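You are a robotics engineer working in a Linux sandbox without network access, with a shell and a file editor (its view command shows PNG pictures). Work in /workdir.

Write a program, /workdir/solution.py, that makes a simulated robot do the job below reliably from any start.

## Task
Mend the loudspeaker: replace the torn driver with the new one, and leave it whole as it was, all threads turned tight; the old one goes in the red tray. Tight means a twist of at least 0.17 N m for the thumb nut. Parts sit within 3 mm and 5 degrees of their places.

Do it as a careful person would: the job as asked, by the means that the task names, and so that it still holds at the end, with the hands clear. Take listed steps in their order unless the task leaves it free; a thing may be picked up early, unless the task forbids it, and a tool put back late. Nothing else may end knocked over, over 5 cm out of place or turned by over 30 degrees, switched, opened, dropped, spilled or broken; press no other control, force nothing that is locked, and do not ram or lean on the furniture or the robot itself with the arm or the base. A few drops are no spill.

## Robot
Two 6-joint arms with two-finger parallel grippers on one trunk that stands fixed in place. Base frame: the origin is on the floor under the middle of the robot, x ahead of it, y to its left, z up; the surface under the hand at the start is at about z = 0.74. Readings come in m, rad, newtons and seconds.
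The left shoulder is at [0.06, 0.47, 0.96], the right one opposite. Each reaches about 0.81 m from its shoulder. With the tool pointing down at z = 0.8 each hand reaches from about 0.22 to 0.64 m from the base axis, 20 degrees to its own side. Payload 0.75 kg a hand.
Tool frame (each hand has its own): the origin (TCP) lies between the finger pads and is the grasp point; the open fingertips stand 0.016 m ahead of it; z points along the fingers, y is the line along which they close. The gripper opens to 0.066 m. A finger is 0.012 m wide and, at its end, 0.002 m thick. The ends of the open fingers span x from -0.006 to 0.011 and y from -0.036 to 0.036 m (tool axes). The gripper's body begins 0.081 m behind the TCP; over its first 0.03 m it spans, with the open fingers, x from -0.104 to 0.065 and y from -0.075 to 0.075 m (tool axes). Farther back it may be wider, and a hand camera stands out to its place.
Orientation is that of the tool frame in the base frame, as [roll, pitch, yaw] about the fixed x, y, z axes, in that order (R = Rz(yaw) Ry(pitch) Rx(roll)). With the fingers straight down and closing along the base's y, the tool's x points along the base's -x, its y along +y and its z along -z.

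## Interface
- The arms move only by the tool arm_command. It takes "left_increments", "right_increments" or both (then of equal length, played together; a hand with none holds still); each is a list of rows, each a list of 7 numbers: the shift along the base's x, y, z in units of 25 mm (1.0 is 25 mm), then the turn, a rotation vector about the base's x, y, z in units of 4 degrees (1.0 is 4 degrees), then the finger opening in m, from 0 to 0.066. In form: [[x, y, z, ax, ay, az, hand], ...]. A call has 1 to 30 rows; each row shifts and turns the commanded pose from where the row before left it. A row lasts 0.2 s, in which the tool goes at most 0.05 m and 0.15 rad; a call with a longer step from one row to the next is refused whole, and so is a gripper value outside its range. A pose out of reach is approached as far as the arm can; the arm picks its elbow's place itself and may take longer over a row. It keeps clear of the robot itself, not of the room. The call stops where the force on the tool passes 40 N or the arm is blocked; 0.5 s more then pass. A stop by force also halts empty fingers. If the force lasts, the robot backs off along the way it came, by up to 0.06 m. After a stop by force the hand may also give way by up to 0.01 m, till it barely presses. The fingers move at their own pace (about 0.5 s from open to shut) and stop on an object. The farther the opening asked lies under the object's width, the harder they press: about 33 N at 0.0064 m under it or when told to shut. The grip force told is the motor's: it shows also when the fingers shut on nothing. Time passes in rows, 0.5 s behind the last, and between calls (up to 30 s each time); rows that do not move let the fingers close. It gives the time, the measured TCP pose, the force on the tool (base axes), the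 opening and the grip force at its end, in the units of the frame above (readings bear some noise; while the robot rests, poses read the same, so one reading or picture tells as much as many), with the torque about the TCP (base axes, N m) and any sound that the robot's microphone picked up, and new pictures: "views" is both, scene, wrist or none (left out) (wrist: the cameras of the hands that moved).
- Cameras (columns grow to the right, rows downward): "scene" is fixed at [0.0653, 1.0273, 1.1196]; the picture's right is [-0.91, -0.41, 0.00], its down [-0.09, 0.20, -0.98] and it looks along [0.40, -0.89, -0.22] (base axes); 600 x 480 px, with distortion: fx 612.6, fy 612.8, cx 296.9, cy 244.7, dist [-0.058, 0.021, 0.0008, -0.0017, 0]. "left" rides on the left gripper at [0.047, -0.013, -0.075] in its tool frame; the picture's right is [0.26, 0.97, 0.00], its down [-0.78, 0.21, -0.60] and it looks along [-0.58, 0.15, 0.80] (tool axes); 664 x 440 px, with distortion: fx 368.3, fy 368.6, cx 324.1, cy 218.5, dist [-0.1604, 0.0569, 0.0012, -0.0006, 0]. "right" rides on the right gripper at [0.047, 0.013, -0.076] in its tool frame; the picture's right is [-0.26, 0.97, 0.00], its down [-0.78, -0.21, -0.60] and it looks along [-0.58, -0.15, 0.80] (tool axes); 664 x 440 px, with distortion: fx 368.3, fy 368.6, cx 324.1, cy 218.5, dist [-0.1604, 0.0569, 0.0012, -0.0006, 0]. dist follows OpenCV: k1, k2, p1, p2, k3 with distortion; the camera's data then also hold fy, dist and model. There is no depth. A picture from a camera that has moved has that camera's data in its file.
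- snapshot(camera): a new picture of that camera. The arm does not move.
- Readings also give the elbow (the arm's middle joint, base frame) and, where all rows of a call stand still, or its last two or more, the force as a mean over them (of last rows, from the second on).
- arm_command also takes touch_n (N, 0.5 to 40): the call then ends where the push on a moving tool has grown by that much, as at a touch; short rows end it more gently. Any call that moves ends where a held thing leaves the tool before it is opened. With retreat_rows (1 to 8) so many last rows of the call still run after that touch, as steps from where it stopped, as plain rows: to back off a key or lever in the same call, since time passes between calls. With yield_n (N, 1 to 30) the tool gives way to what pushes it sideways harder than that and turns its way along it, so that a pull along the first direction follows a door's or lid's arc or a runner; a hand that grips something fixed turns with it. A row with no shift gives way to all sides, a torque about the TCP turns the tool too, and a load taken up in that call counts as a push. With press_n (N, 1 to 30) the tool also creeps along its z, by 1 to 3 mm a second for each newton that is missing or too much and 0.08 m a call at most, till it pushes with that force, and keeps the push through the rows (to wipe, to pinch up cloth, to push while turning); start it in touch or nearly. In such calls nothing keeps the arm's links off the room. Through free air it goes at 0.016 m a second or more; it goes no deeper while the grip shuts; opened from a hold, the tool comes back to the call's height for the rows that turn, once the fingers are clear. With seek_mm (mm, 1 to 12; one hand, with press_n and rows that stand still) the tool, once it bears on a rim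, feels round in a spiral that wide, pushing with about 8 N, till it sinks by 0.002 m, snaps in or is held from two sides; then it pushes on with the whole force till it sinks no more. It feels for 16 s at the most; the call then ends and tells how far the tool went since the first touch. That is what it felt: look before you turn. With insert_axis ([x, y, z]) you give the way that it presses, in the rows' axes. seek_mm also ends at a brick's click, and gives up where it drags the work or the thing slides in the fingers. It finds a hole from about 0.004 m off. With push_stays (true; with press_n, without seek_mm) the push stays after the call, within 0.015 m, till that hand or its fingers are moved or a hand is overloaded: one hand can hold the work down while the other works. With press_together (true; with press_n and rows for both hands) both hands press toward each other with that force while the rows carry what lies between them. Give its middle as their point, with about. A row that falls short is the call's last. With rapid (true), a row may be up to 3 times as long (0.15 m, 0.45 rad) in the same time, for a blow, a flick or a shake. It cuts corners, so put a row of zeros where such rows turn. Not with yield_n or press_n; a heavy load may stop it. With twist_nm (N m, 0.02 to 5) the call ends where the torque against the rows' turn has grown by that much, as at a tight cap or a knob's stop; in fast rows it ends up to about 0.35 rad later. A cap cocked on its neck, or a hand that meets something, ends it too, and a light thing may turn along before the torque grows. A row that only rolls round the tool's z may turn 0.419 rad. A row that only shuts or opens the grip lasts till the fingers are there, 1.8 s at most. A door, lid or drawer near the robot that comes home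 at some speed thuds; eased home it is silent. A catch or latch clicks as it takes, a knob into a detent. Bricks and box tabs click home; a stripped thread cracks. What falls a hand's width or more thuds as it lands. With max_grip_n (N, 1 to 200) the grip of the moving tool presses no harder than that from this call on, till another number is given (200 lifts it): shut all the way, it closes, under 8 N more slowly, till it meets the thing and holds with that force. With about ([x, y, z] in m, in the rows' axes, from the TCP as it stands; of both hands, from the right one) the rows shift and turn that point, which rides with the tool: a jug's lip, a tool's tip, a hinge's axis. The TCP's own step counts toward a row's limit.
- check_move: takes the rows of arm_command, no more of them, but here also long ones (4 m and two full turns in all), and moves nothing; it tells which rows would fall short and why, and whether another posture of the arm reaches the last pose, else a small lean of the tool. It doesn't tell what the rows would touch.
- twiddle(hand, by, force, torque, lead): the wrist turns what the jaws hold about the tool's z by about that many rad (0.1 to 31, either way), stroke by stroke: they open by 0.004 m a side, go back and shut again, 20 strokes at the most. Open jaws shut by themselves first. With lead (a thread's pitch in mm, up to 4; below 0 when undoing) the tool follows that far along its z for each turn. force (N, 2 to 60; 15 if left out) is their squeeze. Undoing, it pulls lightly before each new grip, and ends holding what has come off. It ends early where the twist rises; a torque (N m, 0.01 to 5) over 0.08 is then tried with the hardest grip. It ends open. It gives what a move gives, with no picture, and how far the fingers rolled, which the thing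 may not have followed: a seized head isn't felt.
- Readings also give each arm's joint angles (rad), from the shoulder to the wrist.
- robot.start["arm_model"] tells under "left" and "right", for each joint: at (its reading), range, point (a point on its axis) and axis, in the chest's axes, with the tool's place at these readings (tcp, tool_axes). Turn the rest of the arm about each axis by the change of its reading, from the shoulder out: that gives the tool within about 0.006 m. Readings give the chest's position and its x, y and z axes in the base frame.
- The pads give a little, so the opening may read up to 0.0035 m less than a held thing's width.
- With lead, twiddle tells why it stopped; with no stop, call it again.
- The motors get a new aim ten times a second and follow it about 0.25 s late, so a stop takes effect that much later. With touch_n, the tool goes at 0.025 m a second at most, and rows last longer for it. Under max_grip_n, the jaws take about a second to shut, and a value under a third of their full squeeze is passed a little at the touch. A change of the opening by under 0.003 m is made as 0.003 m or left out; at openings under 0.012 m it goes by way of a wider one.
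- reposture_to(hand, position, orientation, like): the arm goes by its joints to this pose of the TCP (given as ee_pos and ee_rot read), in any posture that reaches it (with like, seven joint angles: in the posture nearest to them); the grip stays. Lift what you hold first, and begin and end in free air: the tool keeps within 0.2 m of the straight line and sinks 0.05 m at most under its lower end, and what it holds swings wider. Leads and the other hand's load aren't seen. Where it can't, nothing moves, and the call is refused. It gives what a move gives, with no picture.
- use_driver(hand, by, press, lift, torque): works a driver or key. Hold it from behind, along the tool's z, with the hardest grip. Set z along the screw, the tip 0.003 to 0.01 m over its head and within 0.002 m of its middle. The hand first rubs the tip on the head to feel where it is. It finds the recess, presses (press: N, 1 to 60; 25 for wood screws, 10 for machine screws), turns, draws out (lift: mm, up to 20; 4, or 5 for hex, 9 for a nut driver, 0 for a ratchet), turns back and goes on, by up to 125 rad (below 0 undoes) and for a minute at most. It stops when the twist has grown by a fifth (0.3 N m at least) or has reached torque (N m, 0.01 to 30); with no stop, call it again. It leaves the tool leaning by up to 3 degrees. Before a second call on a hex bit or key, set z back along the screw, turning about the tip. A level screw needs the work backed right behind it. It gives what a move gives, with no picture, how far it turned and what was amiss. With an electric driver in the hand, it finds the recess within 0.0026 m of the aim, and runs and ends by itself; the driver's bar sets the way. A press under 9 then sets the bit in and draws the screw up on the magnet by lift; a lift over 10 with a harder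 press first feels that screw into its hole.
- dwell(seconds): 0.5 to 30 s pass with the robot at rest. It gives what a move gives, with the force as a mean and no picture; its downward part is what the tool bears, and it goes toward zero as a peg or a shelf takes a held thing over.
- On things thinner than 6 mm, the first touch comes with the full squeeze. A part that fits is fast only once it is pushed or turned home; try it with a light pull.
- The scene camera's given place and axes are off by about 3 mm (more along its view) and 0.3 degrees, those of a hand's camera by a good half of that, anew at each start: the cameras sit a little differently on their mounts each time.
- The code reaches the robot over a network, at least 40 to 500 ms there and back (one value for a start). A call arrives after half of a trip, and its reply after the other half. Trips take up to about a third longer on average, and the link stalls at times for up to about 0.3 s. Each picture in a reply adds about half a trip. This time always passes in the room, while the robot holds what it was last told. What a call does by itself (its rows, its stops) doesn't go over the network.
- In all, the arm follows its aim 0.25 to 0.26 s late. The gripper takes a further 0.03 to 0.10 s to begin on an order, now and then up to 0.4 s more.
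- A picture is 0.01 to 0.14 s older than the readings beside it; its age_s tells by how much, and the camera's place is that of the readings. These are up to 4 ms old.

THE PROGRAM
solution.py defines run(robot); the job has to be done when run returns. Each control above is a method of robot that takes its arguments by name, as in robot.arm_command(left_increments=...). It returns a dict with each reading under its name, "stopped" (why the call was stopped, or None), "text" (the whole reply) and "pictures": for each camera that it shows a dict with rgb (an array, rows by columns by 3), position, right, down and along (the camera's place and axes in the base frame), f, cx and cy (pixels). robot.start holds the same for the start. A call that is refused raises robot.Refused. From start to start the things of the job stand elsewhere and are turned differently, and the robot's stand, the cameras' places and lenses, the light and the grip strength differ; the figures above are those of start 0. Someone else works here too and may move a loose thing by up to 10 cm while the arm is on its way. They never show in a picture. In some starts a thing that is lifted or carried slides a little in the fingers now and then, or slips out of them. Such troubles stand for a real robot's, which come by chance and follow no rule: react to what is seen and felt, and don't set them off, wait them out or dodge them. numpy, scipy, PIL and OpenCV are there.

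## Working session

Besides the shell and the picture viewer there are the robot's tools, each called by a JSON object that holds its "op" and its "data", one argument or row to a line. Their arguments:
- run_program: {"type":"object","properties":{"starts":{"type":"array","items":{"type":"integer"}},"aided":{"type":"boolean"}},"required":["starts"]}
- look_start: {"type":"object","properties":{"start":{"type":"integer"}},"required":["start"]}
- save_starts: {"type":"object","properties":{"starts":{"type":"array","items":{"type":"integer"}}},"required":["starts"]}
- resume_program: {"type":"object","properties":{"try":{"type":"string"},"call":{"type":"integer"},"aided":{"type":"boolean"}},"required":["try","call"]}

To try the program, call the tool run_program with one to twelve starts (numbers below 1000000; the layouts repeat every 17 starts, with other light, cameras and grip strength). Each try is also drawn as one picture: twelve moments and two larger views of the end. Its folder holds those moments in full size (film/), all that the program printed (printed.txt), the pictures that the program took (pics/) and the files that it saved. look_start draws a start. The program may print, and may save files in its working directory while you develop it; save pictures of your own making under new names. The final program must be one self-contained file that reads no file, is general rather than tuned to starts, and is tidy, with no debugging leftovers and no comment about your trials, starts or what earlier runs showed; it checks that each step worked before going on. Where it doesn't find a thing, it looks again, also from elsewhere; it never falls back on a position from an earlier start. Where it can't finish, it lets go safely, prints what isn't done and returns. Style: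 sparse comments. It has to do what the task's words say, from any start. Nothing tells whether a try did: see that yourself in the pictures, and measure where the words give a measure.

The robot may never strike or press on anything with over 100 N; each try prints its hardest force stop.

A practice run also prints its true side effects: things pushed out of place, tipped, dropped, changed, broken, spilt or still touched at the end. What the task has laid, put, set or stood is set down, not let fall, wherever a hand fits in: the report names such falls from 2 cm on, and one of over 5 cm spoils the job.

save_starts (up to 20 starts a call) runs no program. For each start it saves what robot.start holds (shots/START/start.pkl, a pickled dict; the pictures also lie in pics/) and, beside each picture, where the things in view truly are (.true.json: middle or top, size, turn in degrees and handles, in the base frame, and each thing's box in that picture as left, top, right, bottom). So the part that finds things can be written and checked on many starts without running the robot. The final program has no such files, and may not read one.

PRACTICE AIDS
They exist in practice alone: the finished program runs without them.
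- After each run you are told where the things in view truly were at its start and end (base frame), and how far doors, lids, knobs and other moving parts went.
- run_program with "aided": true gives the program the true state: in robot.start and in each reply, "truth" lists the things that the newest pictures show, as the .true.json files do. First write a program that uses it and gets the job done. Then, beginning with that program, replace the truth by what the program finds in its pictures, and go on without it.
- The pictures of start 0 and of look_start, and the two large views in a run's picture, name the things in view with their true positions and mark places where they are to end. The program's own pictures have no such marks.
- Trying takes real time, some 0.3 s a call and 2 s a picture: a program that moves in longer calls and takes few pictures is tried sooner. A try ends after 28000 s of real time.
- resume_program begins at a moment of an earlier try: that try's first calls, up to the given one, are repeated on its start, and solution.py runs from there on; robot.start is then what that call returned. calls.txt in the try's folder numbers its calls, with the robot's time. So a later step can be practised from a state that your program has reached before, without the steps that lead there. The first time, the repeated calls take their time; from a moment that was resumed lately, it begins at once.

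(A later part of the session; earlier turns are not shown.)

```bash
cd /workdir; cat src/c_vision.py
```

```text
# ---------------------------------------------------------------- pictures and fitting shapes to them

CELL = 5 * MM
MAP = np.mgrid[0.15:0.9:CELL, -0.85:0.85:CELL, 0:1].transpose(1, 2, 3, 0)[:, :, 0]


class Picture:
    """A camera's picture, with its lens and the edges in it."""

    def __init__(self, data):
        self.rgb = np.ascontiguousarray(data["rgb"])
        self.height, self.width = self.rgb.shape[:2]
        self.focal = np.array([data["f"], data.get("fy", data["f"])])
        self.centre = np.array([data["cx"], data["cy"]])
        self.dist = np.array(data.get("dist", np.zeros(5)), float)
        axes = Rotation.from_matrix(np.c_[data["right"], data["down"], data["along"]]).as_matrix()
        self.told = pose(data["position"], axes)
        self.soft = cv2.GaussianBlur(self.rgb.astype(np.float32), (0, 0), 0.6) + 25
        self.covered = np.zeros((self.height, self.width), np.uint8)
        self.maps, self.mount, self.fingers, self.camera = {}, None, [], self.told

    def project(self, points):
        x, y = (points[:, :2] / np.maximum(points[:, 2:], 1e-3)).T.clip(-1.6, 1.6)
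        k1, k2, p1, p2, k3 = self.dist
        r2 = x * x + y * y
        radial = 1 + r2 * (k1 + r2 * (k2 + r2 * k3))
        bent = np.c_[x * radial + 2 * p1 * x * y + p2 * (r2 + 2 * x * x),
                     y * radial + p1 * (r2 + 2 * y * y) + 2 * p2 * x * y]
        return bent * self.focal + self.centre

    def slopes(self, points):
        """How the pixels move with the points: an array of n by 2 by 3."""
        pixels = self.project(points)
        return np.stack([self.project(points + 1e-5 * axis) - pixels for axis in np.eye(3)], 2) / 1e-5

    def rays(self, pixels):
        pixels = np.array(pixels, float).reshape(-1, 2)
        points = np.c_[(pixels - self.centre) / self.focal, np.ones(len(pixels))]
        for _ in range(12):
            points[:, :2] += (pixels - self.project(points)) / self.focal
        return points

    def cover(self, mount, opening):
        """Marks where the fingers stand in the picture."""
        self.mount = mount
        for points in finger_points(opening):
            seen = apply(inv(mount), points)
            seen = seen[np.abs(seen[:, :2]).max(1) < 1.55 * seen[:, 2]]
            if len(seen) > 2:
                cv2.fillConvexPoly(self.covered, cv2.convexHull(self.project(seen).astype(np.int32)), 1)
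        self.covered = cv2.dilate(self.covered, np.ones((7, 7), np.uint8))
        self.fingers = [ConvexHull(apply(inv(mount), piece)).equations for piece in finger_corners(opening + 2 * MM)]

    def shows(self, points, margin=4):
        u, v = self.project(points).T
        inside = (u > margin) & (u < self.width - 1 - margin) & (v > margin) & (v < self.height - 1 - margin)
        inside &= points[:, 2] > 0.03
        clear = self.covered[(v * inside).astype(int), (u * inside).astype(int)] == 0
        if self.fingers:
            between = inside & ~clear & (apply(self.mount, points)[:, 2] < FINGERTIP)
            for planes in self.fingers:
                rate = points[between] @ planes[:, :3].T + 1e-12
                at = -planes[:, 3] / rate
                between[between] = np.where(rate < 0, at, 0).max(1) > np.where(rate > 0, at, 1).min(1)
            clear |= between
        return inside & clear

    def sample(self, image, pixels):
        grid = pixels.astype(np.float32).reshape(len(pixels), -1, 2)
        found = cv2.remap(image, grid[..., 0], grid[..., 1], cv2.INTER_LINEAR, borderMode=cv2.BORDER_REPLICATE)
        return found.reshape(pixels.shape[:-1] + image.shape[2:])

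    def unrolled(self, image, height):
        """An image of this picture's size as a map of the level plane at that height, and where that is seen."""
        points = apply(inv(self.camera), MAP.reshape(-1, 3) + Z * height)
        return (self.sample(image, self.project(points).reshape(*MAP.shape[:2], 2)),
                self.shows(points).reshape(MAP.shape[:2]))

    def edge_map(self, blur):
        """For eight directions, how near each pixel is to an edge across that direction."""
        if blur not in self.maps:
            smooth = cv2.GaussianBlur(np.log(self.soft), (0, 0), 1.0)
            gx, gy = (cv2.Sobel(smooth, cv2.CV_32F, i, 1 - i, scale=1 / 8) for i in (1, 0))
            xx, yy, xy = (gx * gx).mean(2), (gy * gy).mean(2), (gx * gy).mean(2)
            angle = np.arctan2(2 * xy, xx - yy) / 2
            size = np.sqrt(np.hypot(xx - yy, 2 * xy))
            size = np.maximum(size - 1.5 * np.median(size), 0)
            size = size / (size + 0.04) * (self.covered == 0)
            layers = []
            for k in range(8):
                layer = (size * np.exp(-(wrap(angle - k * np.pi / 8, np.pi) / 0.3) ** 2)).astype(np.float32)
                layer = cv2.dilate(layer, np.ones((2 * int(blur / 2) + 1,) * 2, np.uint8))
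                layers.append(cv2.GaussianBlur(layer, (0, 0), blur / 2))
            self.maps[blur] = np.array(layers)
        return self.maps[blur]

    def crossings(self, pixels, normals, reach):
        """Offsets along the normals at which edges cross, and their strengths from 0 to 1."""
        at = np.arange(-reach - 1.0, reach + 1.01, 0.5)
        across = normals[:, ::-1] * [1, -1]
        line = pixels[:, None] + at[None, :, None] * normals[:, None]
        profile = sum(self.sample(self.soft, line + k * across[:, None]) for k in (-1.2, 0, 1.2)) / 3
        slope = np.sqrt(((profile[:, 2:] - profile[:, :-2]) ** 2).mean(2))
        before, here, after = slope[:, :-2], slope[:, 1:-1], slope[:, 2:]
        peak = (here > before) & (here >= after)
        offsets = at[2:-2] + 0.25 * (before - after) / np.minimum(before - 2 * here + after, -1e-9) * peak
        clear = np.maximum(here / profile[:, 2:-2].mean(2) - 0.012, 0) * peak
        return offsets, clear / (clear + 0.04)


class Outline:
    """The visible edge points of a shape in a picture, and the picture's edges near them."""

    def __init__(self, picture, shape, in_camera, others, spacing=3.0):
        self.picture = picture
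        eye = inv(in_camera)[:3, 3]
        rows = shape.edges(eye)
        points = apply(in_camera, rows[:, :3])
        pixels = picture.project(points)
        ahead = picture.project(points + rows[:, 3:6] @ in_camera[:3, :3].T * shape.STEP * MM)
        keep = rows[:, 6] * spacing < np.linalg.norm(ahead - pixels, axis=1)
        keep[keep] = picture.shows(points[keep])
        for other, where in [(shape, in_camera)] + others:
            local = inv(where)
            keep[keep] = ~other.hides(local[:3, 3], apply(local, points[keep]))
        self.points, self.weights, self.pixels = rows[keep, :3], rows[keep, 7], pixels[keep]
        self.normals = unit(ahead - pixels)[keep, ::-1] * [1, -1]
        self.layers = np.round(np.arctan2(*self.normals.T[::-1]) * 8 / np.pi).astype(int) % 8
        self.offsets = self.strengths = None

    def slopes(self, in_camera):
        """How the pixels move with a nudge of the shape in its own frame."""
        moves = self.picture.slopes(apply(in_camera, self.points)) @ in_camera[:3, :3]
        return np.concatenate([np.cross(self.points[:, None], moves), moves], 2)

    def search(self, reach):
        self.offsets, self.strengths = self.picture.crossings(self.pixels, self.normals, reach)

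    def misses(self, in_camera, width):
        """For each point the way to its best edge, and how well that edge agrees, from 0 to 1."""
        moved = ((self.picture.project(apply(in_camera, self.points)) - self.pixels) * self.normals).sum(1)
        miss = self.offsets - moved[:, None]
        agree = self.strengths * np.exp(-0.5 * (miss / width) ** 2)
        best = np.arange(len(miss)), agree.argmax(1)
        return miss[best], agree[best]


def sweep(picture, shape, middle, reach, yaws, things, count):
    """Slides a shape about the level plane through a pose; gives the poses at which its edges fit best."""
    back = inv(picture.camera)
    others = [(other, back @ where) for other, where in things]
    step = 3.5 * np.linalg.norm(apply(back, middle[:3, 3])) / picture.focal[0]
    offsets = np.mgrid[-6:7, -6:7, 0:1].reshape(3, -1).T * step
    cells = int(round(reach / (13 * step)))
    layers = picture.edge_map(4)
    layers = layers - 0.7 * layers.mean(0)
    found = []
    for cell in np.mgrid[-cells:cells + 1, -cells:cells + 1, 0:1].reshape(3, -1).T * 13 * step:
        place = apply(back, middle[:3, 3] + cell)
        if place[2] < 0.05 or np.abs(place[:2]).max() > 1.1 * place[2] + shape.size:
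            continue
        for yaw in yaws:
            where = pose(middle[:3, 3] + cell, turn(Z * yaw) @ middle[:3, :3])
            outline = Outline(picture, shape, back @ where, others, 6.0)
            if len(outline.points) > 7:
                points = apply(back @ where, outline.points) + (offsets @ back[:3, :3].T)[:, None]
                u, v = (picture.project(points.reshape(-1, 3)) + 0.5).astype(int).T.reshape(2, len(offsets), -1)
                inside = (u >= 0) & (u < picture.width) & (v >= 0) & (v < picture.height)
                scores = (layers[outline.layers, v * inside, u * inside] * inside) @ outline.weights
                scores /= outline.weights.sum() + 0.3 * shape.size / step + 4
                found.append((scores.max(), shifted(where, offsets[scores.argmax()])))
    best = []
    for _, where in sorted(found, key=lambda f: -f[0]):
        if len(best) < count and all(np.linalg.norm((where - b)[:3, 3]) > 0.3 * shape.size for b in best):
            best.append(where)
    return best


def redness(pictures, height):
    """A map with 1 where the pictures show red, -1 where they show something else, 0 where it is dark or unseen."""
    total = np.zeros(MAP.shape[:2])
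    for picture in pictures:
        colours, shown = picture.unrolled(np.log(picture.soft), height)
        total += shown * np.where(colours @ [1, -2, 1] > 0.3, 1, -1 * (colours.max(2) > np.log(120)))
    return total.clip(-1, 1).astype(np.float32)


def match_rectangle(signs, size):
    """For each yaw and cell of a map of signs, how well a rectangle of that size fits there."""
    yaws = np.arange(0, 180, 6) * DEG
    grid = np.mgrid[-34:35, -34:35, 0:1].transpose(1, 2, 3, 0)[:, :, 0] * CELL
    scores = []
    for yaw in yaws:
        beyond = (np.abs(grid @ turn(Z * yaw))[..., :2] - np.array(size) / 2).max(2)
        stencil = np.where(beyond < 0, 1.0, -1.0 * (beyond < 0.025)) / (beyond < 0).sum()
        scores.append(cv2.filter2D(signs, -1, stencil, borderType=cv2.BORDER_CONSTANT))
    return yaws, np.array(scores)


def free_room(pictures, height, beside):
    """A map of the distance to anything but bare table. The mask marks cells next to what stands on the table."""
    bare = np.zeros(MAP.shape[:2], np.uint8)
    for picture in pictures:
        smooth = cv2.GaussianBlur(np.log(picture.soft), (0, 0), 1.8)
        slope = np.hypot(*(cv2.Sobel(smooth, cv2.CV_32F, i, 1 - i, scale=1 / 8) for i in (1, 0))).max(2)
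        values, shown = picture.unrolled(np.dstack([smooth, cv2.dilate(slope, np.ones((5, 5), np.uint8))]), height)
        plain = shown & (values[..., 3] < 0.017)
        if (plain & beside).sum() > 50:
            off = values[..., :3] - np.median(values[plain & beside, :3], axis=0)
            bare |= plain & (np.abs(off.mean(2)) < 0.45) & (np.ptp(off, axis=2) < 0.2)
    bare = cv2.morphologyEx(cv2.medianBlur(bare, 3), cv2.MORPH_OPEN, np.ones((5, 5), np.uint8))
    patches = cv2.connectedComponents(bare)[1]
    table = np.isin(patches, patches[beside & (bare > 0)])
    return cv2.distanceTransform(table.astype(np.uint8), cv2.DIST_L2, 5) * CELL


class Fit:
    """Poses of cameras and things, fitted together to the edges in pictures and to what was known before."""

    EDGE_SIGMA = 1.5

    def __init__(self):
        self.poses, self.shapes, self.links, self.views = {}, {}, [], []
        self.covariance = None
        self.support = {}

    def add(self, name, where, covariance=None, shape=None, on=None):
        self.poses[name] = where if on is None else self.poses[on] @ where
        if shape is not None:
            self.shapes[name] = shape
        if covariance is not None:
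            self.link(on, name, where, covariance)

    def link(self, on, name, where, covariance):
        self.links.append((on, name, inv(where), np.linalg.inv(covariance)))

    def view(self, picture, camera, names):
        self.views.append((picture, camera, list(names)))

    def between(self, a, b):
        return inv(self.poses[a]) @ self.poses[b]

    def columns(self, name):
        at = 6 * list(self.poses).index(name)
        return slice(at, at + 6)

    def relative_slopes(self, a, b):
        slopes = np.zeros((6, 6 * len(self.poses)))
        slopes[:, self.columns(b)] = np.eye(6)
        if a is not None:
            slopes[:, self.columns(a)] = -adjoint(self.between(b, a))
        return slopes

    def doubt(self, a, b):
        slopes = self.relative_slopes(a, b)
        return slopes @ self.covariance @ slopes.T

    def outlines(self, spacing=3.0):
        found = []
        for picture, camera, names in self.views:
            placed = {name: (shape, self.between(camera, name)) for name, shape in self.shapes.items()}
            for name in names:
                outline = Outline(picture, *placed[name], [v for k, v in placed.items() if k != name], spacing)
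                if len(outline.points) > 2:
                    found.append((camera, name, outline))
        return found

    def priors(self):
        size = 6 * len(self.poses)
        matrix, vector, cost = np.eye(size) * 1e-3, np.zeros(size), 0.0
        for on, name, back, information in self.links:
            miss = six_of(back @ (self.poses[name] if on is None else self.between(on, name)))
            slopes = self.relative_slopes(on, name)
            matrix += slopes.T @ information @ slopes
            vector -= slopes.T @ information @ miss
            cost += miss @ information @ miss
        return matrix, vector, cost

    def step(self, change):
        self.poses = {name: p @ nudge(change[self.columns(name)]) for name, p in self.poses.items()}

    def refine(self, widths=(3.0, 1.5, 1.0)):
        """Returns the total agreement of the edges, less the strain on the links."""
        outlines = []
        for width in widths:
            outlines = self.outlines()
            for _, _, outline in outlines:
                outline.search(np.ceil(2.5 * width + 1))
            for _ in range(4):
                matrix, vector, _ = self.priors()
                for camera, name, outline in outlines:
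                    in_camera = self.between(camera, name)
                    miss, agree = outline.misses(in_camera, width)
                    weights = agree * outline.weights / (self.EDGE_SIGMA * max(width, 1)) ** 2
                    own = np.einsum("ni,nij->nj", outline.normals, outline.slopes(in_camera))
                    slopes = self.relative_slopes(camera, name)
                    matrix += slopes.T @ (own.T * weights) @ own @ slopes
                    vector += slopes.T @ (own.T @ (weights * miss))
                self.covariance = np.linalg.inv(matrix)
                self.step(self.covariance @ vector)
        self.support = {name: np.zeros(2) for name in self.shapes}
        for camera, name, outline in outlines:
            agree = outline.misses(self.between(camera, name), widths[-1])[1]
            self.support[name] += [agree @ outline.weights, outline.weights.sum()]
        return sum(s[0] for s in self.support.values()) - self.priors()[2]

    def share(self, name):
        found, sought = self.support[name]
        return found / max(sought, 1e-9)

    def guesses(self, count, rng):
        """Tries many poses that the links allow against blurred edge maps; returns the most promising."""
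        matrix, vector, _ = self.priors()
        root = np.linalg.cholesky(np.linalg.inv(matrix))
        self.step(np.linalg.solve(matrix, vector))
        outlines = self.outlines(spacing=8.0)
        if not outlines:
            return [np.zeros(len(root))]
        moves = [o.slopes(self.between(c, n)) @ self.relative_slopes(c, n) @ root for c, n, o in outlines]
        stacked = np.concatenate(moves).reshape(-1, len(root))
        power, ways = np.linalg.eigh(stacked.T @ stacked / len(stacked) * 2)
        ways, reach = ways[:, power > 0.3], np.sqrt(power[power > 0.3])
        if not len(reach) or reach.max() < 2.5:
            return [np.zeros(len(root))]
        moves = [(m @ ways).astype(np.float32) for m in moves]

        def scores(tries, blur):
            total = -0.25 * (tries ** 2).sum(1)
            for (_, _, outline), move in zip(outlines, moves):
                picture = outline.picture
                at = (outline.pixels[:, :, None] + 0.5).astype(np.float32) + move @ tries.T.astype(np.float32)
                u = at[:, 0].clip(0, picture.width - 1).astype(int)
                v = at[:, 1].clip(0, picture.height - 1).astype(int)
                total += outline.weights @ picture.edge_map(blur)[outline.layers[:, None], v, u]
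            return total

        def distinct(tries, values, most, apart):
            chosen = []
            for t in tries[np.argsort(-values)[:400]]:
                if len(chosen) < most and all(np.linalg.norm((t - c) * reach) > apart for c in chosen):
                    chosen.append(t)
            return np.array(chosen)

        tries = np.vstack([np.zeros(len(reach)), rng.normal(size=(2500, len(reach))) * 1.2])
        seeds = distinct(tries, scores(tries, 8), 10, 7)
        for blur, stride in (8, 4), (8, 2.5), (4, 2), (4, 1.3), (2, 1), (2, 0.6):
            tries = seeds[:, None] + rng.normal(size=(len(seeds), 90, len(reach))) * np.minimum(stride / reach, 0.6)
            tries[:, 0] = seeds
            values = scores(tries.reshape(-1, len(reach)), blur).reshape(len(seeds), -1)
            seeds = tries[np.arange(len(seeds)), values.argmax(1)]
        return [root @ ways @ t for t in distinct(seeds, values.max(1), count, 2.5)]

    def solve(self, count=3):
        results = []
        changes = self.guesses(count, np.random.default_rng(0))
        start = self.poses
        for change in changes:
            self.poses = start
            self.step(change)
            results.append((self.refine(), self.poses, self.covariance, self.support))
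        score, self.poses, self.covariance, self.support = max(results, key=lambda r: r[0])
        return score
```

```bash
cd /workdir; cat src/d_arm.py src/e_bench.py
```

```text
# ---------------------------------------------------------------- the arms

JOINTS = [0, 1, 3, 4, 5, 6]
DOWN = np.diag([-1.0, 1.0, -1.0])
OPEN = 0.066
PAD = np.array([2.5, 0, 11]) * MM
ON_AXIS = np.array([0, 0, 11]) * MM


def pointing(heading, lean=0.0):
    """Tool axes: the camera looks toward heading and the fingers lean that way from straight down."""
    return turn(Z * heading) @ turn(-Y * lean) @ DOWN


def holding(point, axes, pad=PAD):
    return pose(point - axes @ pad, axes)


def heading_of(tool):
    return np.arctan2(-tool[0, 1], tool[1, 1])


class Chain:
    """The joints of one arm, counted the same way round for both."""

    def __init__(self, model, chest):
        axes = unit(np.array(model["axis"])[JOINTS]) @ chest[:3, :3].T
        self.tool = chest @ pose(model["tcp"], Rotation.from_matrix(np.array(model["tool_axes"]).T).as_matrix())
        self.signs = np.sign([axes[0, 2], 1, 1, 1, 1, axes[5] @ self.tool[:3, 2]])
        self.zero = np.array(model["at"])[JOINTS] * self.signs
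        self.axes = axes * self.signs[:, None]
        self.points = apply(chest, np.array(model["point"])[JOINTS])
        self.shoulder, elbow, wrist = self.points[[1, 2, 4]]
        self.span = np.linalg.norm(elbow - self.shoulder) + np.linalg.norm(wrist - elbow)
        self.wrist_in_tool = apply(inv(self.tool), wrist)

    def frames(self, q):
        """The tool's pose, and each joint's axis and a point on it."""
        where, axes, points = np.eye(4), np.empty((6, 3)), np.empty((6, 3))
        for j in range(6):
            axes[j], points[j] = where[:3, :3] @ self.axes[j], apply(where, self.points[j])
            spin = turn(self.axes[j] * (q[j] - self.zero[j]))
            where = where @ pose(self.points[j] - spin @ self.points[j], spin)
        return where @ self.tool, axes, points

    def at(self, q):
        return self.frames(q)[0]

    def jacobian(self, q):
        tool, axes, points = self.frames(q)
        return tool, np.r_[axes.T, np.cross(axes, tool[:3, 3] - points).T]

    def slack(self, tool):
        """How much farther the arm could stretch."""
        return self.span - np.linalg.norm(apply(tool, self.wrist_in_tool) - self.shoulder)

    def azimuth(self, place):
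        return np.arctan2(place[1] - self.shoulder[1], place[0] - self.shoulder[0])

    def solve(self, target, q):
        q = np.array(q, float)
        for _ in range(50):
            tool, jacobian = self.jacobian(q)
            miss = np.r_[turn_of(target[:3, :3] @ tool[:3, :3].T), target[:3, 3] - tool[:3, 3]]
            change = np.linalg.solve(jacobian.T @ jacobian + 1e-5 * np.eye(6), jacobian.T @ miss)
            q += change * min(1, 0.4 / max(np.abs(change).max(), 1e-9))
            q[2] = max(q[2], 0.22)
            if np.abs(change).max() < 1e-5:
                break
        q[5] = wrap(q[5])
        return q


class Calibration:
    """A Kalman filter over where the cabinet stands and how the arms and their cameras differ from the readings."""

    OFFSET, SAG, MOUNT, LOCAL = slice(0, 6), slice(6, 12), slice(12, 18), slice(18, 24)
    CABINET = slice(48, 52)
    LOCAL_SIGMA = np.r_[np.full(3, 0.2 * DEG), np.full(3, 0.6 * MM)]

    def __init__(self):
        arm = np.r_[np.array([0.6, 0.6, 0.8, 1.5, 1.5, 2.0]) * DEG, np.array([0, 1.5, 2, 3, 3, 0]) * DEG + 1e-6,
                    np.full(3, 0.25 * DEG), np.full(3, 2 * MM), self.LOCAL_SIGMA]
        self.state = np.zeros(52)
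        self.covariance = np.diag(np.r_[arm, arm, np.ones(4)] ** 2)

    def cabinet(self, state=None):
        x, y, z, yaw = (self.state if state is None else state)[self.CABINET]
        return level((x, y, z), yaw)

    def set_cabinet(self, where, side, height, yaw):
        self.state[self.CABINET] = np.r_[where[:3, 3], yaw_of(where)]
        self.covariance[self.CABINET] = self.covariance[:, self.CABINET] = 0
        self.loosen_cabinet(side, yaw, height)

    def loosen_cabinet(self, side, yaw, height=0.0):
        self.covariance[self.CABINET, self.CABINET] += np.diag([side, side, height, yaw]) ** 2

    def drift(self, first, keep):
        at = np.arange(first, first + 24)[self.LOCAL]
        self.state[at] *= keep
        self.covariance[at] *= keep
        self.covariance[:, at] *= keep
        self.covariance[at, at] += (1 - keep ** 2) * self.LOCAL_SIGMA ** 2

    def expect(self, function):
        """The pose that a function of the state gives, its covariance, and its slopes."""
        where = function(self.state)
        back = inv(where)
        slopes = np.array([six_of(back @ function(self.state + 1e-6 * e)) / 1e-6 for e in np.eye(52)]).T
        return where, slopes @ self.covariance @ slopes.T + spread(0.03, 0.03, 0.1, 0.1), slopes

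    def learn(self, expected, found, doubt):
        where, covariance, slopes = expected
        gain = self.covariance @ slopes.T @ np.linalg.inv(covariance)
        self.state += gain @ six_of(inv(where) @ found)
        self.covariance -= gain @ (covariance - doubt) @ gain.T
        self.covariance = (self.covariance + self.covariance.T) / 2


class Arm:
    """Moves one hand to true poses, allowing for calibration and for the joints' sag and friction."""

    FRICTION = np.array([2.0, 14, 8, 2, 4, 2]) * 1e-3
    JUMP = np.array([1.2, 2.5, 4, 3, 3, 3]) * 1e-3

    def __init__(self, robot, side, calibration):
        self.robot, self.side, self.calibration = robot, side, calibration
        self.first = 0 if side == "left" else 24
        self.sign = 1 if side == "left" else -1
        start = robot.start
        chest = pose(start["chest position"], Rotation.from_matrix(np.array(start["chest axes"]).T).as_matrix())
        self.chain = Chain(start["arm_model"][side], chest)
        self.q = None
        self.take(start)
        self.told_mount = inv(self.read) @ Picture(start["pictures"][side]).told
        self.opening = OPEN
        self.sag = np.array([0, -19, -10, 0, 0, 0]) * 1e-3
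        self.lose_aim()

    def take(self, reply):
        self.reply = reply
        self.read = pose(reply[self.side + "_ee_pos"],
                         Rotation.from_euler("xyz", reply[self.side + "_ee_rot"]).as_matrix())
        self.width = reply[self.side + "_gripper_width"]
        self.squeeze = reply[self.side + "_grasp_force"]
        self.force = np.array(reply.get(self.side + "_mean force", reply[self.side + "_ft_force"]))
        self.torque = np.array(reply[self.side + "_ft_torque"])
        self.stopped = reply["stopped"] or ("out of reach" if "out of reach" in reply["text"] else None)
        q = np.array(reply[self.side + "_joint angles"])[JOINTS] * self.chain.signs
        q = self.chain.solve(self.read, q)
        if self.q is not None:
            self.calibration.drift(self.first, np.exp(-0.02 - np.abs(q - self.q) @ [8, 5, 3, 3, 3, 1.5]))
        self.q = q

    def lose_aim(self):
        """After a stop the commanded pose can only be guessed, till the next reposture."""
        self.aim, self.aim_known = self.chain.at(self.q + self.sag), False

    def own(self, state):
        return (self.calibration.state if state is None else state)[self.first:self.first + 24]

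    def error(self, q, state=None):
        """The true tool pose in the frame of the pose that is read."""
        own = self.own(state)
        tool, axes, points = self.chain.frames(q)
        masses = np.array([tool[:3, 3], (points[2] + points[4]) / 2, points[4], *[(points[5] + tool[:3, 3]) / 2] * 3])
        levers = (np.cross(masses - points, -Z) * axes).sum(1) / [1, 0.3, 0.3, 0.3, 0.3, 1]
        bent = self.chain.at(q + own[Calibration.OFFSET] + own[Calibration.SAG] * levers)
        return inv(tool) @ bent @ nudge(own[Calibration.LOCAL])

    def tool(self, state=None):
        return self.read @ self.error(self.q, state)

    def mount(self, state=None):
        return self.told_mount @ nudge(self.own(state)[Calibration.MOUNT])

    def camera(self, state=None):
        return self.tool(state) @ self.mount(state)

    def plan(self, target):
        """The joint readings at which the tool is truly at the target."""
        q, reading = self.q, target
        if np.linalg.norm(six_of(inv(self.read) @ target)) > 0.5:
            q = np.array([self.chain.azimuth(target[:3, 3]), 0.4, 1.4, 0, 1.3, 0])
        for _ in range(2):
            q = self.chain.solve(reading, q)
            reading = target @ inv(self.error(q))
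        return self.chain.solve(reading, q)

    def reaches(self, target):
        return self.chain.slack(target) > 13 * MM

    def call(self, control, **arguments):
        self.take(getattr(self.robot, control)(**arguments))
        return self.reply

    def rows(self, aims, openings=None, **options):
        """Leads the commanded pose through the given poses."""
        openings = [self.opening] * len(aims) if openings is None else openings
        self.opening = openings[-1]
        steps = [[*(b[:3, 3] - a[:3, 3]) / 0.025, *turn_of(b[:3, :3] @ a[:3, :3].T) / (4 * DEG), w]
                 for a, b, w in zip([self.aim] + aims, aims, openings)]
        for at in range(0, len(steps), 30):
            self.call("arm_command", **{self.side + "_increments": np.array(steps[at:at + 30]).tolist()},
                      views="none", **options)
            if self.stopped:
                return self.lose_aim()
        self.aim = aims[-1]

    def lead(self, q, least=0.004):
        """The joint angles to command, so that the joints come to rest at q."""
        change = q - self.q
        lag = self.chain.solve(self.aim, self.q) - self.q
        wanted = self.sag + self.FRICTION * np.sign(change)
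        share = np.where((wanted - lag) * change > 0, np.abs(change) / least, np.abs(change) / 0.05 - 0.5)
        return q + lag + (wanted - lag) * share.clip(0, 1)

    def learn_sag(self, before):
        lag = self.chain.solve(self.aim, self.q) - self.q
        moved = self.q - before
        sag = (lag - self.FRICTION * np.sign(moved)).clip(-0.06, 0.03)
        self.sag += 0.35 * (sag - self.sag) * (np.abs(moved) > 0.015) * [0, 1, 1, 0, 1, 0]

    def reposture(self, target):
        """Goes by the joints, in free air."""
        q = self.lead(self.plan(target))
        aim = self.chain.at(q)
        self.call("reposture_to", hand=self.side, position=aim[:3, 3].tolist(),
                  like=np.insert(q * self.chain.signs, 2, 0).tolist(),
                  orientation=Rotation.from_matrix(aim[:3, :3]).as_euler("xyz").tolist())
        self.aim, self.aim_known = aim, True

    def move(self, target, opening=None, pace=0.025, free=True):
        """One straight move."""
        if opening is not None:
            self.opening = opening
        before, first, last = self.q, self.chain.solve(self.aim, self.q), self.lead(self.plan(target))
        start, end = self.aim, self.chain.at(last)
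        shift, spin = end[:3, 3] - start[:3, 3], turn_of(inv(start) @ end)
        rolled = np.abs(last - first)[[0, 3, 5]].sum()
        wide = rolled > 1.5
        count = int(np.ceil(max(np.linalg.norm(shift) / pace, (wide * rolled + np.linalg.norm(spin)) / 0.13, 1)))
        aims = [pose(start[:3, 3] + t * shift,
                     self.chain.at(first + t * (last - first))[:3, :3] if wide else start[:3, :3] @ turn(t * spin))
                for t in np.linspace(0, 1, count + 1)[1:]]
        self.rows(aims + [end])
        if free and not self.stopped:
            self.learn_sag(before)

    def rolled(self, by, rise=0.0, step=0.41, start=None):
        """Commanded poses that turn the wrist alone, clockwise from above."""
        start = self.aim if start is None else start
        count = int(np.ceil(max(abs(by) / step, abs(rise) / (0.5 * MM), 1)))
        return [shifted(start @ level((0, 0, 0), by * t), Z * rise * t) for t in np.linspace(0, 1, count + 1)[1:]]

    def miss(self, target, point=PAD):
        """How far a point of the tool is from where the target puts it, and the tool's turn from the target."""
        tool = self.tool()
        return apply(target, point) - apply(tool, point), turn_of(target[:3, :3] @ tool[:3, :3].T)

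    def errors(self, target, point, limits):
        """The turn and the shift that are missing (outward, sideways, up) in units of the limits, and their slopes."""
        ways = turn(Z * self.chain.azimuth(target[:3, 3])).T
        shift, spin = self.miss(target, point)
        tool, slopes = self.chain.jacobian(self.q)
        slopes[3:] -= cross_matrix(tool[:3, :3] @ point) @ slopes[:3]
        scale = np.kron(np.eye(2), ways) / (np.array(limits) * np.repeat([DEG, MM], 3))[:, None]
        return scale @ np.r_[spin, shift], scale @ slopes

    def correct(self, target, point, limits):
        """Moves only the joints that help, since every joint that is moved jumps a little."""
        error, slopes = self.errors(target, point, limits)
        weights = (slopes ** 2).sum(0)
        best = np.inf, None
        for used in np.array(list(np.ndindex((2,) * 6)))[1:]:
            free = slopes * used
            change = np.linalg.solve(free.T @ free + np.diag(0.01 * weights), free.T @ error)
            cost = ((error - slopes @ change) ** 2).sum() + weights @ (used * self.JUMP ** 2 + 0.01 * change ** 2)
            best = min(best, (cost, change), key=lambda option: option[0])
        change = best[1] * min(1, 0.1 / np.abs(best[1]).max())
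        self.rows([self.chain.at(self.lead(self.q + change, least=0.001))])

    def settle(self, target, point, limits, tries=5):
        """The limits are in degrees and millimetres."""
        for left in range(tries, -1, -1):
            error = self.errors(target, point, limits)[0]
            if max(np.hypot(*error[:2]), abs(error[2]), np.hypot(*error[3:5]), abs(error[5])) < 1:
                return True
            if left:
                self.correct(target, point, limits)
        return False

    def rise(self):
        """The joint change, and the tool's shift, for each metre that the shoulder alone lifts the tool."""
        way = self.chain.jacobian(self.q)[1][3:, 1]
        return np.eye(6)[1] / way[2], way / way[2]

    def sink(self, target, point=PAD, short=1 * MM, limits=(2, 2, 2, 1.2, 1.2, 1.5)):
        """Goes down in steps till the point is that close above the target, or held up. No limits, no steering."""
        if -self.miss(target, point)[0][2] > 13 * MM + short:
            self.move(shifted(target, self.rise()[1] * (7 * MM + short)), pace=0.012)
        gaps = []
        while not self.stopped and len(gaps) < 12:
            gaps.append(-self.miss(target, point)[0][2])
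            if gaps[-1] < short:
                return True
            if len(gaps) > 3 and gaps[-4] - gaps[-1] < 1.5 * MM:
                break
            down, (joints, way) = np.clip(gaps[-1] - short, 2 * MM, 4 * MM), self.rise()
            if limits and np.abs(self.errors(shifted(target, way * gaps[-1]), point, limits)[0][2:]).max() > 1:
                self.correct(shifted(target, way * (gaps[-1] - down)), point, limits)
            else:
                self.rows([self.chain.at(self.lead(self.q - joints * down, least=0.001))])
        return False

    def holds(self, part):
        return abs(self.width - part.width) < 4 * MM

    def grip(self, opening):
        self.rows([self.aim] * 2, [opening] * 2)

    def picture(self):
        picture = Picture(self.robot.snapshot(camera=self.side)["pictures"][self.side])
        picture.cover(self.mount(), self.width)
        return picture

    def calibrate_mount(self, picture):
        """Finds the camera's place on the hand from the fingers in its picture."""
        expected = self.calibration.expect(lambda state: inv(self.mount(state)))
        fit = Fit()
        fit.add("camera", np.eye(4), spread(1e-3, 1e-3, 1e-3, 1e-3))
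        fit.add("fingers", *expected[:2], fingers_shape(self.width), on="camera")
        fit.view(picture, "camera", ["fingers"])
        fit.solve()
        if fit.share("fingers") > 0.55:
            self.calibration.learn(expected, fit.between("camera", "fingers"), fit.doubt("camera", "fingers"))
        return fit


# ---------------------------------------------------------------- what is where

FIXED = spread(1e-3, 1e-3, 1e-3, 1e-3)
SEATED = spread(0.2, 0.7, 0.6, 0.2)
THREADED = spread(0.3, 0.1, 0.15, 0.6)
RESTING = spread(0.4, 2, 1.5, 0.4)
ON_TABLE = spread(0.8, 3, 3, 2)
GRIPPED = np.diag(np.r_[np.array([1.2, 5, 1.5]) * DEG, np.array([1.5, 0.5, 1.5]) * MM] ** 2)


class Part:
    """A loose part. Its pose is given in the frame of what carries it: "studs", "baffle", "table" or an arm."""

    def __init__(self, name, shape, seat, hold, width, foot=0, holes=(0,), headings=None):
        self.name, self.shape = name, shape
        self.seat, self.hold, self.width = pose(np.array(seat) * MM), Z * hold * MM, width * MM
        self.foot, self.holes = foot * MM, np.outer(holes, Y) * MM
        self.round, self.headings = headings is None, np.array(headings or [0]) * DEG
        self.on, self.where = "studs", self.seat
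        self.share = self.sought = 0.0

    @property
    def seen(self):
        return self.share > 0.4 and self.sought > 15


class Bench:
    """Keeps track of the cabinet and the parts through the hands' cameras."""

    def __init__(self, robot):
        self.robot = robot
        self.calibration = Calibration()
        self.arms = [Arm(robot, side, self.calibration) for side in ("left", "right")]
        self.cabinet_shape = cabinet_shape()
        studs = {"left": STUD_Y, "right": -STUD_Y}
        self.nuts = [Part(k + " nut", nut_shape(), (0, y, 31), 8, 25) for k, y in studs.items()]
        self.sleeves = [Part(k + " sleeve", sleeve_shape(), (0, y, 4), 12, 15) for k, y in studs.items()]
        ears = STUD_Y, -STUD_Y
        self.guard = Part("guard", guard_shape(), (0, 0, 26), 13, 31, 0, ears, [0])
        self.torn, self.new = (Part(k + " driver", driver_shape(), (0, 0, 0), 3, 20, DRIVER_FOOT, ears, headings)
                               for k, headings in (("torn", [0, 20, 30, 40, 50]), ("new", [10, 20, 30, 40])))
        self.parts = self.nuts + self.sleeves + [self.guard, self.torn]
        for arm in self.arms:
            arm.calibrate_mount(Picture(robot.start["pictures"][arm.side]))

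    @property
    def cabinet(self):
        return self.calibration.cabinet()

    @property
    def table_height(self):
        return self.cabinet[2, 3] - CABINET_HEIGHT * MM

    def place_of(self, part):
        if isinstance(part.on, Arm):
            return part.on.tool() @ part.where
        return part.where if part.on in ("table", "lost") else self.cabinet @ part.where

    def jostled(self):
        self.calibration.loosen_cabinet(1.5 * MM, 1 * DEG)

    def look(self, arm, picture=None):
        """Takes a picture and corrects the calibration and the poses of all that it shows."""
        picture = picture or arm.picture()
        calibration = self.calibration
        expected = calibration.expect(lambda state: inv(arm.camera(state)) @ calibration.cabinet(state))
        fit = Fit()
        fit.add("camera", arm.camera(), FIXED)
        fit.add("cabinet", *expected[:2], self.cabinet_shape, on="camera")
        for part in self.parts:
            place, yaw = part.where[:3, 3], yaw_of(part.where)
            if part.on is arm:
                moved = adjoint(inv(part.where) @ pose(PAD))
                fit.add(part.name, inv(arm.mount()) @ part.where, moved @ GRIPPED @ moved.T, part.shape, on="camera")
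            elif part.on == "studs":
                fit.add(part.name, level([*part.seat[:2, 3], place[2]], yaw), THREADED if part in self.nuts else SEATED,
                        part.shape, on="cabinet")
            elif part.on == "baffle":
                fit.add(part.name, level([*place[:2], part.foot], yaw), RESTING, part.shape, on="cabinet")
            elif part.on == "table" and np.linalg.norm(place - arm.camera()[:3, 3]) < 0.33:
                fit.add(part.name, level(place, yaw), ON_TABLE, part.shape)
        fit.view(picture, "camera", fit.shapes)
        fit.solve()
        self.cabinet_seen = fit.support["cabinet"][0] > 25 and fit.share("cabinet") > 0.35
        if self.cabinet_seen:
            calibration.learn(expected, fit.between("camera", "cabinet"), fit.doubt("camera", "cabinet"))
        for part in self.parts:
            part.share = part.sought = 0.0
            if part.name in fit.poses:
                part.share, part.sought = fit.share(part.name), fit.support[part.name][1]
                if part.seen and part.on in ("studs", "baffle"):
                    part.where = fit.between("cabinet", part.name)
                elif part.seen:
                    part.where = (arm.mount() if part.on is arm else arm.camera()) @ fit.between("camera", part.name)
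        return fit

    def seek(self, arm, picture, part, where, doubt):
        """Looks for one part about a pose. Gives how much of it shows, the share of its edges found, and its pose."""
        fit = Fit()
        fit.add("camera", arm.camera(), FIXED)
        fit.add("cabinet", self.cabinet, FIXED, self.cabinet_shape)
        for other in self.parts:
            if other is not part and other.on != "lost":
                fit.add(other.name, self.place_of(other), FIXED, other.shape)
        fit.add(part.name, where, doubt, part.shape)
        fit.view(picture, "camera", [part.name])
        fit.solve()
        return fit.support[part.name][1], fit.share(part.name), fit.poses[part.name]
```

```bash
cd /workdir; cat src/f_job.py
```

```text
# ---------------------------------------------------------------- the job

THREAD, PITCH = 6.3 * MM, 1 * MM
TIGHT = 0.26
AROUND_NUT, NUT_GRIP = 36 * MM, 11 * MM
CLEAR = (STUD_TOP + 14) * MM
SPOTS = np.array([(-45, 68), (-70, 28), (38, 70), (69, 38)]) * MM


class Trouble(Exception):
    pass


class Job(Bench):

    def __init__(self, robot):
        super().__init__(robot)
        self.working = None

    def nearer_arm(self, part):
        place = (self.cabinet @ part.seat)[:3, 3]
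        return min(self.arms, key=lambda arm: np.linalg.norm(place - arm.chain.shoulder) + 0.005 * arm.sign)

    def rest(self, arm):
        arm.reposture(pose((0.27, 0.40 * arm.sign, 1.02), pointing(-0.3 * arm.sign)))

    def use(self, arm):
        """Gets the other hand out of the way."""
        if self.working is not arm:
            self.rest(self.arms[self.arms[0] is arm])
        self.working = arm

    def travel(self, arm, target, opening=None):
        if not arm.aim_known:
            arm.reposture(shifted(arm.tool(), Z * 0.002))
        arm.move(target, opening, pace=0.035)
        if arm.stopped:
            raise Trouble(f"the {arm.side} hand was stopped: {arm.stopped}")

    # ------------------------------------------------------------ choosing a grasp

    def route(self, part, where, on):
        """The poses by which a part leaves that place."""
        top = self.cabinet[2, 3] + CLEAR
        above = shifted(where, Z * (top - where[2, 3]))
        if part.foot and on == "studs":
            return [above, shifted(above, self.cabinet[:3, :3] @ [-0.035, 0, part.foot])]
        return [shifted(above, Z * part.foot)]

    def clearance(self, part, tool, opening):
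        points = apply(tool, hand_points(opening))
        things = [(self.cabinet_shape, self.cabinet)]
        things += [(p.shape, self.place_of(p)) for p in self.parts if p is not part and not isinstance(p.on, Arm)]
        return min(shape.gap(apply(inv(where), points)) for shape, where in things)

    def best_end(self, arm, part, grasp, where, on, yaws):
        """The cost and the pose of the best of the ways in which a part may be turned at one end of a carry."""
        options = []
        for yaw in yaws:
            turned = where @ level((0, 0, 0), yaw)
            if all(arm.reaches(p @ grasp) for p in self.route(part, turned, on)):
                off = abs(wrap(heading_of(turned @ grasp) - arm.chain.azimuth(where[:3, 3])))
                options.append((3 * off ** 2, turned))
        best = np.inf, None
        for cost, turned in sorted(options, key=lambda option: option[0]):
            if cost < best[0]:
                gap = self.clearance(part, turned @ grasp, part.width + 0.012)
                cost += 8 * max(6 - gap / MM, 0) if gap > 0 else np.inf
                best = min(best, (cost, turned), key=lambda option: option[0])
        return best

    def choose_grasp(self, arm, part, goal, on):
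        """The tool's pose on the part, and the part's poses before and after."""
        place = self.place_of(part)
        source = level(place[:3, 3], yaw_of(place))
        any_way, two_ways = np.arange(0, 360, 15) * DEG, [0, np.pi]
        best = np.inf, None
        for lean in range(0, 48, 2):
            for heading in part.headings * -arm.sign if lean < best[0] else []:
                grasp = holding(part.hold, pointing(heading, lean * DEG))
                first = self.best_end(arm, part, grasp, source, part.on, any_way if part.round else two_ways)
                if lean + first[0] < best[0]:
                    last = self.best_end(arm, part, grasp, goal, on,
                                         two_ways if on == "studs" and not part.round else any_way)
                    cost = lean + first[0] + last[0] + (10 * abs(heading) if on == "studs" else 0)
                    best = min(best, (cost, (grasp, first[1], last[1])), key=lambda option: option[0])
        if best[1] is None:
            raise Trouble(f"the {part.name} is out of the {arm.side} hand's reach")
        return best[1]

    # ------------------------------------------------------------ picking and placing

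    def upright(self, part, yaw):
        """Where the part stands, counted as turned by about that yaw."""
        place = self.place_of(part)
        return level(place[:3, 3], yaw if part.round else yaw + wrap(yaw_of(place) - yaw, np.pi))

    def seize(self, arm, part, grasp, yaw):
        above = self.route(part, self.upright(part, yaw), part.on)[0]
        self.travel(arm, above @ grasp, part.width + 0.016)
        self.look(arm)
        if above[2, 3] - self.place_of(part)[2, 3] > 0.06:
            self.travel(arm, shifted(self.upright(part, yaw) @ grasp, Z * 0.035))
            self.look(arm)
        if not part.seen:
            raise Trouble(f"the {part.name} is not where it was")
        target = self.upright(part, yaw) @ grasp
        arm.settle(shifted(target, Z * (arm.tool()[2, 3] - target[2, 3])), PAD, (2, 2, 2, 2, 2, 10), tries=3)
        arm.opening = part.width + 0.012
        arm.sink(target, short=1.5 * MM)
        arm.settle(target, PAD, (1.5, 1.5, 1.5, 1.3, 1.3, 2.5), tries=4)
        arm.grip(0.0)
        if not arm.holds(part):
            raise Trouble(f"the fingers missed the {part.name}")

    def pick(self, arm, part, grasp, yaw):
        self.seize(arm, part, grasp, yaw)
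        on, source = part.on, self.upright(part, yaw)
        part.on, part.where = arm, inv(arm.tool()) @ source
        part.where[1, 3] -= apply(part.where, part.hold)[1]
        for number, where in enumerate(self.route(part, source, on)):
            arm.move(where @ grasp, pace=0.025 if number or on == "table" else 0.01)
            if number == 0:
                self.jostled()
                self.look(arm)
                self.check_held(arm, part)

    def check_held(self, arm, part):
        if not arm.holds(part) or not part.seen:
            raise Trouble(f"the {part.name} has left the fingers")

    def bring(self, arm, part, goal, on):
        for where in self.route(part, goal, on)[::-1]:
            self.travel(arm, self.tool_for(part, where))
        self.look(arm)
        self.check_held(arm, part)

    def tool_for(self, part, where):
        """The tool's pose that puts the held part there. The turn of a round part about its axis doesn't count."""
        target = where @ inv(part.where)
        if part.round:
            target = where @ level((0, 0, 0), yaw_of(where) - heading_of(target)) @ inv(part.where)
        return target

    def let_go(self, arm, part, on):
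        place = self.place_of(part)
        eased = shifted(arm.aim, Z * 0.003)
        arm.rows([eased] * 3, [0.0] + [part.width + 0.012] * 2)
        part.on, part.where = on, place if on == "table" else inv(self.cabinet) @ place
        self.jostled()

    def withdraw(self, arm, part):
        height = self.cabinet[2, 3] + CLEAR - self.place_of(part)[2, 3]
        if height > 0.07:
            arm.move(shifted(arm.tool(), Z * 0.04), pace=0.015)
            self.look(arm)
            arm.move(shifted(arm.tool(), Z * (height - 0.04)))
        else:
            arm.move(shifted(arm.tool(), Z * height), pace=0.012)
            self.look(arm)
        if not part.seen:
            raise Trouble(f"the {part.name} did not stay where it was put")

    def set_down(self, arm, part, goal, on):
        """The goal is a function, as the cabinet's pose is corrected on the way."""
        self.bring(arm, part, goal(), on)
        if on == "table":
            self.travel(arm, shifted(self.tool_for(part, goal()), Z * 0.02))
        arm.sink(self.tool_for(part, goal()), part.where[:3, 3], 0.6 * MM if on == "baffle" else -3 * MM)
        self.let_go(arm, part, on)
        self.withdraw(arm, part)

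    def height_of(self, part):
        """How high the highest of the part's holes is above the baffle."""
        return apply(inv(self.cabinet) @ self.place_of(part), part.holes)[:, 2].max()

    def slip_on(self, arm, part, yaw, end):
        """Puts a held part over the studs and lowers it to that height."""
        def at(height):
            return self.tool_for(part, level(apply(self.cabinet, np.r_[part.seat[:2, 3], height]), yaw))

        turns = (1.5, 1.5, 5) if part.round else (1, 1, 0.4)
        self.bring(arm, part, level(apply(self.cabinet, part.seat[:3, 3]), yaw), "studs")
        for _ in range(6):
            point = part.where[:3, 3]
            arm.settle(at(CLEAR), point, (*turns, 2, 2, 5), tries=3)
            arm.sink(at(STUD_TOP * MM), point, 6 * MM, (*turns, 1.2, 1.2, 1.5))
            self.look(arm)
            self.check_held(arm, part)
            point = part.where[:3, 3]
            arm.settle(shifted(at(STUD_TOP * MM), arm.rise()[1] * 4 * MM), point, (*turns, 0.7, 0.7, 3), tries=6)
            arm.sink(at(STUD_TOP * MM), point, -4 * MM, (*turns, 0.9, 0.9, 1.5))
            self.jostled()
            self.look(arm)
            if self.height_of(part) < (STUD_TOP - 2.5) * MM:
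                break
            arm.move(at(CLEAR), pace=0.01)
            self.look(arm)
        else:
            raise Trouble(f"the {part.name} would not go over the studs")
        arm.sink(at(end), part.where[:3, 3], 0.6 * MM, None)

    def find_again(self, arm, part, origin):
        last = self.place_of(part)
        part.on, part.where = "lost", last
        view = holding(np.r_[last[:2, 3], self.cabinet[2, 3] + 0.09], pointing(arm.chain.azimuth(last[:3, 3]), 0.3))
        arm.grip(OPEN)
        self.travel(arm, shifted(view, -0.03 * turn(Z * heading_of(view)) @ X), OPEN)
        picture = arm.picture()
        self.look(arm, picture)
        guesses = [("baffle", level([*last[:2, 3], self.cabinet[2, 3] + part.foot]), spread(0.3, 1, 12, 0.3)),
                   (*origin, spread(0.3, 3, 2, 0.3))]
        found = [(*self.seek(arm, picture, part, where, doubt), on) for on, where, doubt in guesses]
        sought, share, where, on = max(found, key=lambda f: f[1])
        print("found", [(f[0], f[1], f[2][:3, 3], f[3]) for f in found])
        if share < 0.45:
            raise Trouble(f"the {part.name} is lost")
        part.on, part.where = on, where if on == "table" else inv(self.cabinet) @ where

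    def carry(self, arm, part, on, place):
        for _ in range(4):
            origin = part.on, self.place_of(part)
            try:
                return self.try_carry(arm, part, on, place)
            except Trouble as trouble:
                print(trouble)
                if part.on is arm and arm.width > 0.005:
                    raise
                self.find_again(arm, part, origin)
        raise Trouble(f"the {part.name} could not be moved")

    def try_carry(self, arm, part, on, place):
        """Takes a part to a place, given in the cabinet's frame unless it is on the table."""
        self.use(arm)
        frame = (lambda: np.eye(4)) if on == "table" else (lambda: self.cabinet)
        grasp, source, goal = self.choose_grasp(arm, part, frame() @ place, on)
        self.pick(arm, part, grasp, yaw_of(source))
        if on == "studs":
            yaw = yaw_of(goal)
            self.slip_on(arm, part, yaw, place[2, 3])
            self.let_go(arm, part, on)
            if part not in self.nuts:
                self.withdraw(arm, part)
        else:
            self.set_down(arm, part, lambda: level((frame() @ place)[:3, 3], yaw_of(goal)), on)

    # ------------------------------------------------------------ the nuts

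    def lean_for(self, arm, place):
        heading = arm.chain.azimuth(place)
        return next((a for a in np.arange(40) * DEG if arm.reaches(holding(place, pointing(heading, a), ON_AXIS))), np.inf)

    def on_nut(self, arm, nut, angle, above=0.0):
        """The tool's pose round the nut at an angle of the stroke, clockwise from the middle."""
        centre = self.place_of(nut)[:3, 3] + Z * NUT_GRIP
        heading, lean = arm.chain.azimuth(centre), self.lean_for(arm, centre)
        if lean > 17 * DEG:
            raise Trouble(f"the {nut.name} is out of reach")
        target = holding(centre + Z * (above + 8 * MM * lean), pointing(heading, lean) @ turn(Z * angle), ON_AXIS)
        return shifted(target, -turn(Z * heading) @ X * above * 0.4)

    def reach_nut(self, arm, nut):
        self.use(arm)
        self.travel(arm, self.on_nut(arm, nut, 0, 0.05), 0.04)
        self.look(arm)
        self.travel(arm, self.on_nut(arm, nut, 0, 0.018))
        self.watch(arm, nut)
        arm.move(self.on_nut(arm, nut, 0), pace=0.01)

    def centre_on(self, arm, nut, point=ON_AXIS):
        target = self.on_nut(arm, nut, 0)
        target = target @ level((0, 0, 0), yaw_of(inv(target) @ arm.tool())) @ pose(ON_AXIS - point)
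        arm.settle(target, point, (2, 2, 5, 1.4, 1.4, 3), tries=4)

    def wind_to(self, arm, angle):
        if abs(angle - arm.q[5]) > 0.15:
            arm.rows(arm.rolled(angle - arm.q[5]))

    def stroke(self, arm, nut, way, **options):
        """Grips, turns, opens and turns back. Tells whether it was stopped on the way."""
        self.wind_to(arm, -2.85 * way)
        self.centre_on(arm, nut)
        there = arm.rolled(5.7 * way)
        back = arm.rolled(-5.7 * way, start=there[-1])
        arm.rows([arm.aim] + there + there[-1:] + back,
                 [nut.width - 4 * MM] * (1 + len(there)) + [AROUND_NUT] * (1 + len(back)), **options)
        stopped = bool(arm.stopped)
        turns = (arm.q[5] * way + 2.85) / (2 * np.pi) if stopped else 0.87
        nut.where[2, 3] = np.clip(nut.where[2, 3] - way * turns * PITCH, nut.seat[2, 3], nut.seat[2, 3] + THREAD)
        self.jostled()
        if stopped:
            arm.grip(AROUND_NUT)
        return stopped

    def turns_from_seat(self, nut):
        return (nut.where[2, 3] - nut.seat[2, 3]) / PITCH

    def watch(self, arm, nut):
        self.look(arm)
        if not nut.seen:
            raise Trouble(f"the {nut.name} is not on its stud")

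    def undo(self, arm, nut):
        self.reach_nut(arm, nut)
        for count in range(20):
            self.stroke(arm, nut, -1)
            if count % 2 == 0 or self.turns_from_seat(nut) > 5.5:
                self.watch(arm, nut)
            if self.turns_from_seat(nut) > THREAD / PITCH - 0.6:
                self.stroke(arm, nut, -1)
                return self.wind_to(arm, 0)
        raise Trouble(f"the {nut.name} would not come off")

    def tighten(self, arm, nut):
        """Turns slowly with the hardest grip. Tells whether the full twist was reached."""
        self.wind_to(arm, -0.5)
        self.watch(arm, nut)
        self.centre_on(arm, nut, (ON_AXIS + PAD) / 2)
        arm.grip(0.0)
        twists = [0.0]
        while np.mean(twists[-2:]) < TIGHT and len(twists) < 16 and arm.holds(nut):
            arm.rows(arm.rolled(0.14 if twists[-1] < 0.13 else 0.06 if twists[-1] < TIGHT else 0.01))
            twists.append(-arm.torque @ arm.read[:3, 2])
        arm.grip(AROUND_NUT)
        self.jostled()
        return np.mean(twists[-2:]) >= TIGHT

    def do_up(self, arm, nut):
        for count in range(20):
            stopped = self.stroke(arm, nut, 1, twist_nm=0.12)
            if count % 2 == 0 or stopped:
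                self.watch(arm, nut)
            left = self.turns_from_seat(nut)
            if (left < 0.6 and stopped or left < 0.1) and self.tighten(arm, nut):
                return arm.move(shifted(arm.tool(), Z * 0.04), pace=0.012)
        raise Trouble(f"the {nut.name} would not turn tight")
```

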